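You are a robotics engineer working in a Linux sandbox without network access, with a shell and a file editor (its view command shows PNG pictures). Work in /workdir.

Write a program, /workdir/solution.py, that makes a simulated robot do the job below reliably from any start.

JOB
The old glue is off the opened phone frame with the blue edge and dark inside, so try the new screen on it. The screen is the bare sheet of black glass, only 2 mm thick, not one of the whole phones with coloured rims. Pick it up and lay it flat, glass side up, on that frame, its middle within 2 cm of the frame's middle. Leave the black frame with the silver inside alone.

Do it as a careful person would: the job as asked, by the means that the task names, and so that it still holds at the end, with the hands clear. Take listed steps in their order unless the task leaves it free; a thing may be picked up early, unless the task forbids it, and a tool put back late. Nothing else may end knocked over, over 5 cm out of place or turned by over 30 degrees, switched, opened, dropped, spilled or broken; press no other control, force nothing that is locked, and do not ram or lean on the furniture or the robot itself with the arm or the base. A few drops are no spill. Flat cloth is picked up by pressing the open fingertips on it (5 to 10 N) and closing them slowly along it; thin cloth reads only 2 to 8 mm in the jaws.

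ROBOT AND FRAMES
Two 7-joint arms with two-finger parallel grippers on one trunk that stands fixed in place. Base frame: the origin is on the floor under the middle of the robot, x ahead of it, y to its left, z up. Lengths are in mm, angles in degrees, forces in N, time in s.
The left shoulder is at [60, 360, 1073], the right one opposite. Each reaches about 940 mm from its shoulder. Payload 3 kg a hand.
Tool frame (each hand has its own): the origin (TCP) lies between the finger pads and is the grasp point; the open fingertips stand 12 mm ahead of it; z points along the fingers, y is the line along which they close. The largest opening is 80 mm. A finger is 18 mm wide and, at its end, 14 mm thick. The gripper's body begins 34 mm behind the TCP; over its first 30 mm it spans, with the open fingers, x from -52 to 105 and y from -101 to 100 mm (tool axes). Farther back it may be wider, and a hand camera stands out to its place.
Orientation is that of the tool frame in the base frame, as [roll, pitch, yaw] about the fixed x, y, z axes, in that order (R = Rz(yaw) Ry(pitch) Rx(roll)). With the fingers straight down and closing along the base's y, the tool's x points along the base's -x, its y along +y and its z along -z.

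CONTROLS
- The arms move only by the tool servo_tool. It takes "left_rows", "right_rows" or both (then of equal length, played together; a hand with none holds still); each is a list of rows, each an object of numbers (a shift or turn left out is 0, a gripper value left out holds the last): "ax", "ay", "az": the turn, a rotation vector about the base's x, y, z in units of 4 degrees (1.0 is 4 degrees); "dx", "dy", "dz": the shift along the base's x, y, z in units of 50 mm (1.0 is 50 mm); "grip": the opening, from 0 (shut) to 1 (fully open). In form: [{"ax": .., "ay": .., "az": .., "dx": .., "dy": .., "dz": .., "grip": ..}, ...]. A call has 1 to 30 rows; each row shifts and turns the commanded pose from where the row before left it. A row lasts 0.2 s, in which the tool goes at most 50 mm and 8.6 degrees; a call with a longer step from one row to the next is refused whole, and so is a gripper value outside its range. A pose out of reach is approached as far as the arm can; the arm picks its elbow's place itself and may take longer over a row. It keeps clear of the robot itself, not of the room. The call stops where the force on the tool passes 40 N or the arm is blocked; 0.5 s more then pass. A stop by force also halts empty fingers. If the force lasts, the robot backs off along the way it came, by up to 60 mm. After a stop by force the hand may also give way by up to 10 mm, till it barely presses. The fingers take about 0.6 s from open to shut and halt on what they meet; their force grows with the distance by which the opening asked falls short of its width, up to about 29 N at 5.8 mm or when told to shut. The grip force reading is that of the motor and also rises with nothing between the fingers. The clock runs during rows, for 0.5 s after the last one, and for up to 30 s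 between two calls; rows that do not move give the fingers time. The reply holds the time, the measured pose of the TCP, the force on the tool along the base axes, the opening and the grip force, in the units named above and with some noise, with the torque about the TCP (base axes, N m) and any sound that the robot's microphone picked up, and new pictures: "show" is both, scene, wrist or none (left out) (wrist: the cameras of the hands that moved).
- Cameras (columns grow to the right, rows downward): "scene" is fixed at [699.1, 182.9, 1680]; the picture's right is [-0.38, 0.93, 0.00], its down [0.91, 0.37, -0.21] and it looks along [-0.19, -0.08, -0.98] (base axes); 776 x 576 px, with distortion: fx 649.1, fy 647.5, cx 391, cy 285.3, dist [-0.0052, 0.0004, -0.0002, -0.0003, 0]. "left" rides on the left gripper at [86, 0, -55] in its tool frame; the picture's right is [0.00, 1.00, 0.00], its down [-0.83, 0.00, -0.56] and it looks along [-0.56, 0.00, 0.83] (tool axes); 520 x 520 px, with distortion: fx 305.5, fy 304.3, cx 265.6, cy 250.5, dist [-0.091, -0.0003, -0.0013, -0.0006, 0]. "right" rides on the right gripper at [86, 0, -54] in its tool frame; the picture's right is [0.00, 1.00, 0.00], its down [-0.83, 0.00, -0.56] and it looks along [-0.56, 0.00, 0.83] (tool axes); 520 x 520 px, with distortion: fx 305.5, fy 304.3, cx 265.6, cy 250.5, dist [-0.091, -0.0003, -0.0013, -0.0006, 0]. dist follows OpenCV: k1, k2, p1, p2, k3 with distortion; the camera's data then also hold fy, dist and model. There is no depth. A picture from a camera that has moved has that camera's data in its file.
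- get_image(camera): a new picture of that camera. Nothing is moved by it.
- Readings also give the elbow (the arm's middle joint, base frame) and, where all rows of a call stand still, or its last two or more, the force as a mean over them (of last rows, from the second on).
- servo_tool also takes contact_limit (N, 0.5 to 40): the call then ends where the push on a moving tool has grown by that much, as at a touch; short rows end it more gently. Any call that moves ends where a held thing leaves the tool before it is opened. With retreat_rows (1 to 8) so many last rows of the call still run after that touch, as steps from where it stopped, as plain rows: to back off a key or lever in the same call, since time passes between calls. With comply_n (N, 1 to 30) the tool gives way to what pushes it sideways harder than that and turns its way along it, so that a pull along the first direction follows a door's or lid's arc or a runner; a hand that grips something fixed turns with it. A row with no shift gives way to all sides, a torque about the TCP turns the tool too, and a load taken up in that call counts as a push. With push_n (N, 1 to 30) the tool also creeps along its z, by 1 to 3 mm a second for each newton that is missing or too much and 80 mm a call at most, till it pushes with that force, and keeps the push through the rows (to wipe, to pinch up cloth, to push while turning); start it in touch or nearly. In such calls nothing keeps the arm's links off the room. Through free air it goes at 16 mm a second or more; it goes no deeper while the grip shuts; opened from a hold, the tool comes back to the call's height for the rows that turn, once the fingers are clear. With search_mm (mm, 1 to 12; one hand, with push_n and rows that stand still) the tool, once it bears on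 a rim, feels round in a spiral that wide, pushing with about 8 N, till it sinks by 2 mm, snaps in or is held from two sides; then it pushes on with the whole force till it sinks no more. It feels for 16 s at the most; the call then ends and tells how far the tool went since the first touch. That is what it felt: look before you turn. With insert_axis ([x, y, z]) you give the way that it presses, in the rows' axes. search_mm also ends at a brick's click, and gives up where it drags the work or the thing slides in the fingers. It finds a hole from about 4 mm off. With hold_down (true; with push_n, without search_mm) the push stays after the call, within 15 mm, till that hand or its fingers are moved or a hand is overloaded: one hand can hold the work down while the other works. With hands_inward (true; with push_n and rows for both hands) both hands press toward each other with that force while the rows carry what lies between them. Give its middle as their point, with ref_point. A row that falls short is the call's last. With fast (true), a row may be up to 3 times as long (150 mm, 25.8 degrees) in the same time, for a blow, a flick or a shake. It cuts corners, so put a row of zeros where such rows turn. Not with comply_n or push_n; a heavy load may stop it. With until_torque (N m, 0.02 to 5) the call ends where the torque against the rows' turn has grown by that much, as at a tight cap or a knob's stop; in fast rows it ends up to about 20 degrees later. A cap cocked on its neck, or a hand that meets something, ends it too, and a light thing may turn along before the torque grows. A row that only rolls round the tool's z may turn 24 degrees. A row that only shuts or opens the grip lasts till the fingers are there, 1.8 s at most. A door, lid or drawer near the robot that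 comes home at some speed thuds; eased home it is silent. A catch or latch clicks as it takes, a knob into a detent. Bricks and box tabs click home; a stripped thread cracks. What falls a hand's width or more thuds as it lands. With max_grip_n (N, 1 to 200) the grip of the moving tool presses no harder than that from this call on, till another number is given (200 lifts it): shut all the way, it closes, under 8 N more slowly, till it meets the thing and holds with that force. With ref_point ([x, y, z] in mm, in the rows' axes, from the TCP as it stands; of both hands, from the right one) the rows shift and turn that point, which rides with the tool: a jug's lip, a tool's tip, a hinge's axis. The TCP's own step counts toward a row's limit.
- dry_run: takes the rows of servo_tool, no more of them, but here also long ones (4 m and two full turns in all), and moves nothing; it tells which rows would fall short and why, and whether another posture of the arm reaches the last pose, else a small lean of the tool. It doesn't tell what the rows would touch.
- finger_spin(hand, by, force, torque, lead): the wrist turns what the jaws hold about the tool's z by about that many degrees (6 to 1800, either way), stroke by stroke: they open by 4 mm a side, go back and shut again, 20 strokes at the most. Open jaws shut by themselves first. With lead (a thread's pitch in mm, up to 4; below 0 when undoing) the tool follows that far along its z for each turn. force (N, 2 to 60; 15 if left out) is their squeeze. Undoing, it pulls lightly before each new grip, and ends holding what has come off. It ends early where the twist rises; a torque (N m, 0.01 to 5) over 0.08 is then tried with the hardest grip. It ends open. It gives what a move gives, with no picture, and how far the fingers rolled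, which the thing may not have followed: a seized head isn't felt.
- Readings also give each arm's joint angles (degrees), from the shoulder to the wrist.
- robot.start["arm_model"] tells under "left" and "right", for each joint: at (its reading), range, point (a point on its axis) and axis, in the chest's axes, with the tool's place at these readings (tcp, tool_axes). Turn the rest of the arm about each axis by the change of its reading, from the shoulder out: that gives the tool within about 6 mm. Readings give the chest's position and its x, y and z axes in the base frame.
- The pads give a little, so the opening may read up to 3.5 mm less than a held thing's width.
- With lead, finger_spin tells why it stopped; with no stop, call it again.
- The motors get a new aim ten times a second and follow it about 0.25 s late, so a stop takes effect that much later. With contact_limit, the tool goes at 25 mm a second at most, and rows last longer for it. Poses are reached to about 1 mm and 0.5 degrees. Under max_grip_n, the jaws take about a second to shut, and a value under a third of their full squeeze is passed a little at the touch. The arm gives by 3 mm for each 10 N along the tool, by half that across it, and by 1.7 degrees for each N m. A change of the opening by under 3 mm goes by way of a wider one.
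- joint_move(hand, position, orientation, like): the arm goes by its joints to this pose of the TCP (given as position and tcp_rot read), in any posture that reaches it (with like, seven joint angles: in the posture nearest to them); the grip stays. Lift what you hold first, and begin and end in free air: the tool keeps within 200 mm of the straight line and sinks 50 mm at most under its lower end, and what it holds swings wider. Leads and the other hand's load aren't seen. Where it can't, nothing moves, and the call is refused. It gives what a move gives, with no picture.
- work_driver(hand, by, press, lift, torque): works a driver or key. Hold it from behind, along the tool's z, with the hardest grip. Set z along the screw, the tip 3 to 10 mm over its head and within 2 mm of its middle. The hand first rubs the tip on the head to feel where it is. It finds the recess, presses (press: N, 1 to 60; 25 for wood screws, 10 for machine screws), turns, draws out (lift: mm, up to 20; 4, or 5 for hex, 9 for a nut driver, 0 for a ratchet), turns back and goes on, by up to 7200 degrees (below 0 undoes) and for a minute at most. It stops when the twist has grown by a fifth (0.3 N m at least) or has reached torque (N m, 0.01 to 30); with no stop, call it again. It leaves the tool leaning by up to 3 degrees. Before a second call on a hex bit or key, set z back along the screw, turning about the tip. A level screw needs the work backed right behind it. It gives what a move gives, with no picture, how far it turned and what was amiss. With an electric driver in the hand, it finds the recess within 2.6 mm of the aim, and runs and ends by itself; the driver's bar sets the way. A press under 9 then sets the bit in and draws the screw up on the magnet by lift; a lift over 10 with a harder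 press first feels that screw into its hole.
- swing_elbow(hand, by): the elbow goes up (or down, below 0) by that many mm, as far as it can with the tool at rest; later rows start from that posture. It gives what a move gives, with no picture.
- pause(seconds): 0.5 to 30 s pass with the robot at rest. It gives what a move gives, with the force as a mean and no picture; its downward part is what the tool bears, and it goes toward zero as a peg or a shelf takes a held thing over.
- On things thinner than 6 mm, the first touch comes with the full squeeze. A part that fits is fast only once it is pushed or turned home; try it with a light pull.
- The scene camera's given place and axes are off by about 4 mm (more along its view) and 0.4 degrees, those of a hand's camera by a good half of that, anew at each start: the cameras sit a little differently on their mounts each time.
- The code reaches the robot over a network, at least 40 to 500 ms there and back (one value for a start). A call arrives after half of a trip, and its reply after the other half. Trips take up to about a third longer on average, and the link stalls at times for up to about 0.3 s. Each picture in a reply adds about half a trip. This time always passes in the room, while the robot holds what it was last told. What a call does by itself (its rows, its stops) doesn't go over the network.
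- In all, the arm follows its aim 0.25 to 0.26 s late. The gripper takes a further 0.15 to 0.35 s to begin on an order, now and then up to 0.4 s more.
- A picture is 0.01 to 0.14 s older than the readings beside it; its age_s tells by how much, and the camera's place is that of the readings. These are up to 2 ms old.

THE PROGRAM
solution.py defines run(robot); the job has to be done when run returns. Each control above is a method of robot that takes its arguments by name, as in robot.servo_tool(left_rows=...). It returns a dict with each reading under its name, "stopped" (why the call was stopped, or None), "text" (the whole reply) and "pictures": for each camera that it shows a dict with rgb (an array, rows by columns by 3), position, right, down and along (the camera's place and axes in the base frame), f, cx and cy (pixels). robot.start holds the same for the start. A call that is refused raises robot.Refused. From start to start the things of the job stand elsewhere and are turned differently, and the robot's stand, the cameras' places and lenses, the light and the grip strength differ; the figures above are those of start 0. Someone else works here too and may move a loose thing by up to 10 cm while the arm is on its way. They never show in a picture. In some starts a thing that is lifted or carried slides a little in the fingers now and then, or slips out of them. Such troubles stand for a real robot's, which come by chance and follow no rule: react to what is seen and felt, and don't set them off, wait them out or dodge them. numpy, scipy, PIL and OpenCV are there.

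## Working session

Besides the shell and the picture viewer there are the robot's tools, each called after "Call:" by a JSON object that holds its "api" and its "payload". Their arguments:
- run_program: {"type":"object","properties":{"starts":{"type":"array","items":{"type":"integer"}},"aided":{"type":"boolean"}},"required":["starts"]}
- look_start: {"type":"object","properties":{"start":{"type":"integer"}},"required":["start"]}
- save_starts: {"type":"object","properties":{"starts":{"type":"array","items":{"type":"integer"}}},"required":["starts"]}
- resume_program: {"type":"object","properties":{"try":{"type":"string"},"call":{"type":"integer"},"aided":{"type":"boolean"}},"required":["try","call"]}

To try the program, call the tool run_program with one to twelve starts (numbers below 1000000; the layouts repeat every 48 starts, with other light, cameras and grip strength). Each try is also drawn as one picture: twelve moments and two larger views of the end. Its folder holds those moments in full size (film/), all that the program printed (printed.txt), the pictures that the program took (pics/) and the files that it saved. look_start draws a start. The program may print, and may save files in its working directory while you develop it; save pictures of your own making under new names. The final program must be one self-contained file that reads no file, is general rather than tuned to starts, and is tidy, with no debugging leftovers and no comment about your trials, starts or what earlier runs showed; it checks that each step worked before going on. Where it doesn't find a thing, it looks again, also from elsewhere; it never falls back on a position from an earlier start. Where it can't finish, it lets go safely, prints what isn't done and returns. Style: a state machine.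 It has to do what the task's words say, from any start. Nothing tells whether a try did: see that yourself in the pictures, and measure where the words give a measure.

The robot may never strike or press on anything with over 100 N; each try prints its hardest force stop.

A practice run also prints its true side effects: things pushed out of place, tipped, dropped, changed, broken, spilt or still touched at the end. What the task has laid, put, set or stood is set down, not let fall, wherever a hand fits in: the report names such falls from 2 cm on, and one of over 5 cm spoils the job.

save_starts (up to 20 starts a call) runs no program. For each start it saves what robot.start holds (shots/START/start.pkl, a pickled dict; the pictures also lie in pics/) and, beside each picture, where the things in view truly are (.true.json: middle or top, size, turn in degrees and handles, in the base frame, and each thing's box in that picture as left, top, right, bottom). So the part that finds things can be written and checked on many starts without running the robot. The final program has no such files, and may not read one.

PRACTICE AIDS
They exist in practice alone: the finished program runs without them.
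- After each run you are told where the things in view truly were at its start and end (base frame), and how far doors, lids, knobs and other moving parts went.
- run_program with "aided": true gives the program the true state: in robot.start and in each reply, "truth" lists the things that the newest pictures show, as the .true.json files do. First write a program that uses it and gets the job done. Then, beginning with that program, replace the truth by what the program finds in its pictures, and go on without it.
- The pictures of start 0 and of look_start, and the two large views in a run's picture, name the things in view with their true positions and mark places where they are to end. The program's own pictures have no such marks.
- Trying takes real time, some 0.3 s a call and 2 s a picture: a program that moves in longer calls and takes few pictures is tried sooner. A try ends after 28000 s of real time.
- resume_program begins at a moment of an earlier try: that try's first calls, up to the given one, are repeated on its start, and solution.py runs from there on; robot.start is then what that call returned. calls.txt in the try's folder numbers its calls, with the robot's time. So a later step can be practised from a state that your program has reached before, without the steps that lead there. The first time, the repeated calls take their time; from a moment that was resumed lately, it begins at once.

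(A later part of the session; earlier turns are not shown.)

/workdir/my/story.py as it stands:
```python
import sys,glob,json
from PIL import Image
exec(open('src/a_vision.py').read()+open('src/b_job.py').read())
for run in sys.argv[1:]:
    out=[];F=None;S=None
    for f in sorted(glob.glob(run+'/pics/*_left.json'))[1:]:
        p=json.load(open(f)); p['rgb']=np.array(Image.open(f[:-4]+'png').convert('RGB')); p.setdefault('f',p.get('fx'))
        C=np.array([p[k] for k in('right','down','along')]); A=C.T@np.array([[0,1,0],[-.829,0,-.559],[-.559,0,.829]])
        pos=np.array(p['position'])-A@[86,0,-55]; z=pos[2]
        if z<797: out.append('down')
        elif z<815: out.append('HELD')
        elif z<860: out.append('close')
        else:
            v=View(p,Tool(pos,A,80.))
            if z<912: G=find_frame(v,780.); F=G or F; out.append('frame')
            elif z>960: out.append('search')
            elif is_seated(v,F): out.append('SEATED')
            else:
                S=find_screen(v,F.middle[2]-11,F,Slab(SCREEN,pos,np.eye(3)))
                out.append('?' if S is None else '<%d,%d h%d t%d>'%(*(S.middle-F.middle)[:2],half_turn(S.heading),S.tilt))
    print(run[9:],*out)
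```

```bash
cd /workdir && cp solution.py my/clean_v2.py && python3 my/story.py runs/016*
```

```text
start2016 frame <-123,85 h44 t0> close <-115,138 h44 t0> <-115,137 h44 t0> close down HELD HELD SEATED
start2019 frame <-89,104 h44 t0> close <-101,114 h44 t0> close down HELD HELD SEATED
start2023 frame <-88,106 h44 t0> close <-95,114 h44 t0> close down HELD HELD SEATED
start2027 frame <-107,100 h44 t0> close down HELD <-90,74 h36 t0> close <-109,98 h29 t0> close down HELD <-68,35 h13 t1> close <-115,93 h7 t0> close down HELD HELD SEATED
start2029 frame <-110,108 h45 t0> close down HELD <-56,15 h14 t0> SEATED
start2031 frame <-86,107 h44 t0> close <-95,117 h45 t0> close down HELD <-74,42 h15 t7> <-75,40 h15 t1> close <-117,86 h9 t0> close down HELD HELD SEATED
start2032 frame <-122,90 h44 t0> close down HELD <-103,70 h31 t0> <-102,68 h31 t0> close <-120,88 h26 t0> close down HELD <-95,61 h19 t0> <-95,60 h19 t0> close <-119,92 h13 t0> close down HELD <-51,36 h11 t1> close <-109,99 h-3 t0> close down HELD <-65,32 h3 t0> <-65,34 h3 t1> close <-121,101 h0 t0> close down HELD HELD SEATED
start2034 frame <-103,125 h44 t0> close down HELD HELD SEATED
start2035 frame <-117,95 h45 t0> close <-130,135 h45 t0> <-131,135 h45 t0> close down HELD HELD SEATED
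start2037 frame <-124,97 h44 t0> close down HELD <-106,71 h34 t0> close <-122,88 h31 t0> close down <-122,89 h31 t0> close down <-123,89 h31 t0> close down HELD ? <-89,54 h18 t7> close <-116,84 h11 t0> close <-127,95 h9 t0> close down HELD HELD SEATED
```

```bash
cd /workdir && cmp solution.py my/clean_v2.py && echo same && wc -l solution.py && python -c "import ast;ast.parse(open('solution.py').read());print('ok')" && grep -nE "truth|open\(|pickle|imwrite|np\.load|\.save\(" solution.py; ls runs | tail -12
```

```text
same
989 solution.py
ok
015_start1004
015_start1005
016_start2016
016_start2019
016_start2023
016_start2027
016_start2029
016_start2031
016_start2032
016_start2034
016_start2035
016_start2037
```

```bash
cd /workdir && for d in runs/016*; do echo "== $d"; cat $d/printed.txt 2>/dev/null | head -20; done
```

```text
== runs/016_start2016
Done: the screen lies flat on the frame with the blue edge.
== runs/016_start2019
Done: the screen lies flat on the frame with the blue edge.
== runs/016_start2023
Done: the screen lies flat on the frame with the blue edge.
== runs/016_start2027
Trying again, because a move was stopped in row 5 (left hand): the held thing left the tool.
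Trying again, because a move was stopped in row 7 (left hand): the held thing left the tool.
Done: the screen lies flat on the frame with the blue edge.
== runs/016_start2029
Trying again, because a move was stopped in row 9 (left hand): the held thing left the tool.
Done: the screen lies flat on the frame with the blue edge.
== runs/016_start2031
Trying again, because a move was stopped in row 11 (left hand): the held thing left the tool.
Done: the screen lies flat on the frame with the blue edge.
== runs/016_start2032
Trying again, because a move was stopped in row 9 (left hand): the held thing left the tool.
Trying again, because a move was stopped in row 9 (left hand): the held thing left the tool.
Trying again, because a move was stopped in row 8 (left hand): the held thing left the tool.
Trying again, because a move was stopped in row 9 (left hand): the held thing left the tool.
Done: the screen lies flat on the frame with the blue edge.
== runs/016_start2034
Done: the screen lies flat on the frame with the blue edge.
== runs/016_start2035
Done: the screen lies flat on the frame with the blue edge.
== runs/016_start2037
Trying again, because a move was stopped in row 5 (left hand): the held thing left the tool.
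Trying again, because a move was stopped in row 4 (left hand): the held thing left the tool.
Trying again, because a move was stopped in row 4 (left hand): the held thing left the tool.
Trying again, because a move was stopped in row 9 (left hand): the held thing left the tool.
Done: the screen lies flat on the frame with the blue edge.
```

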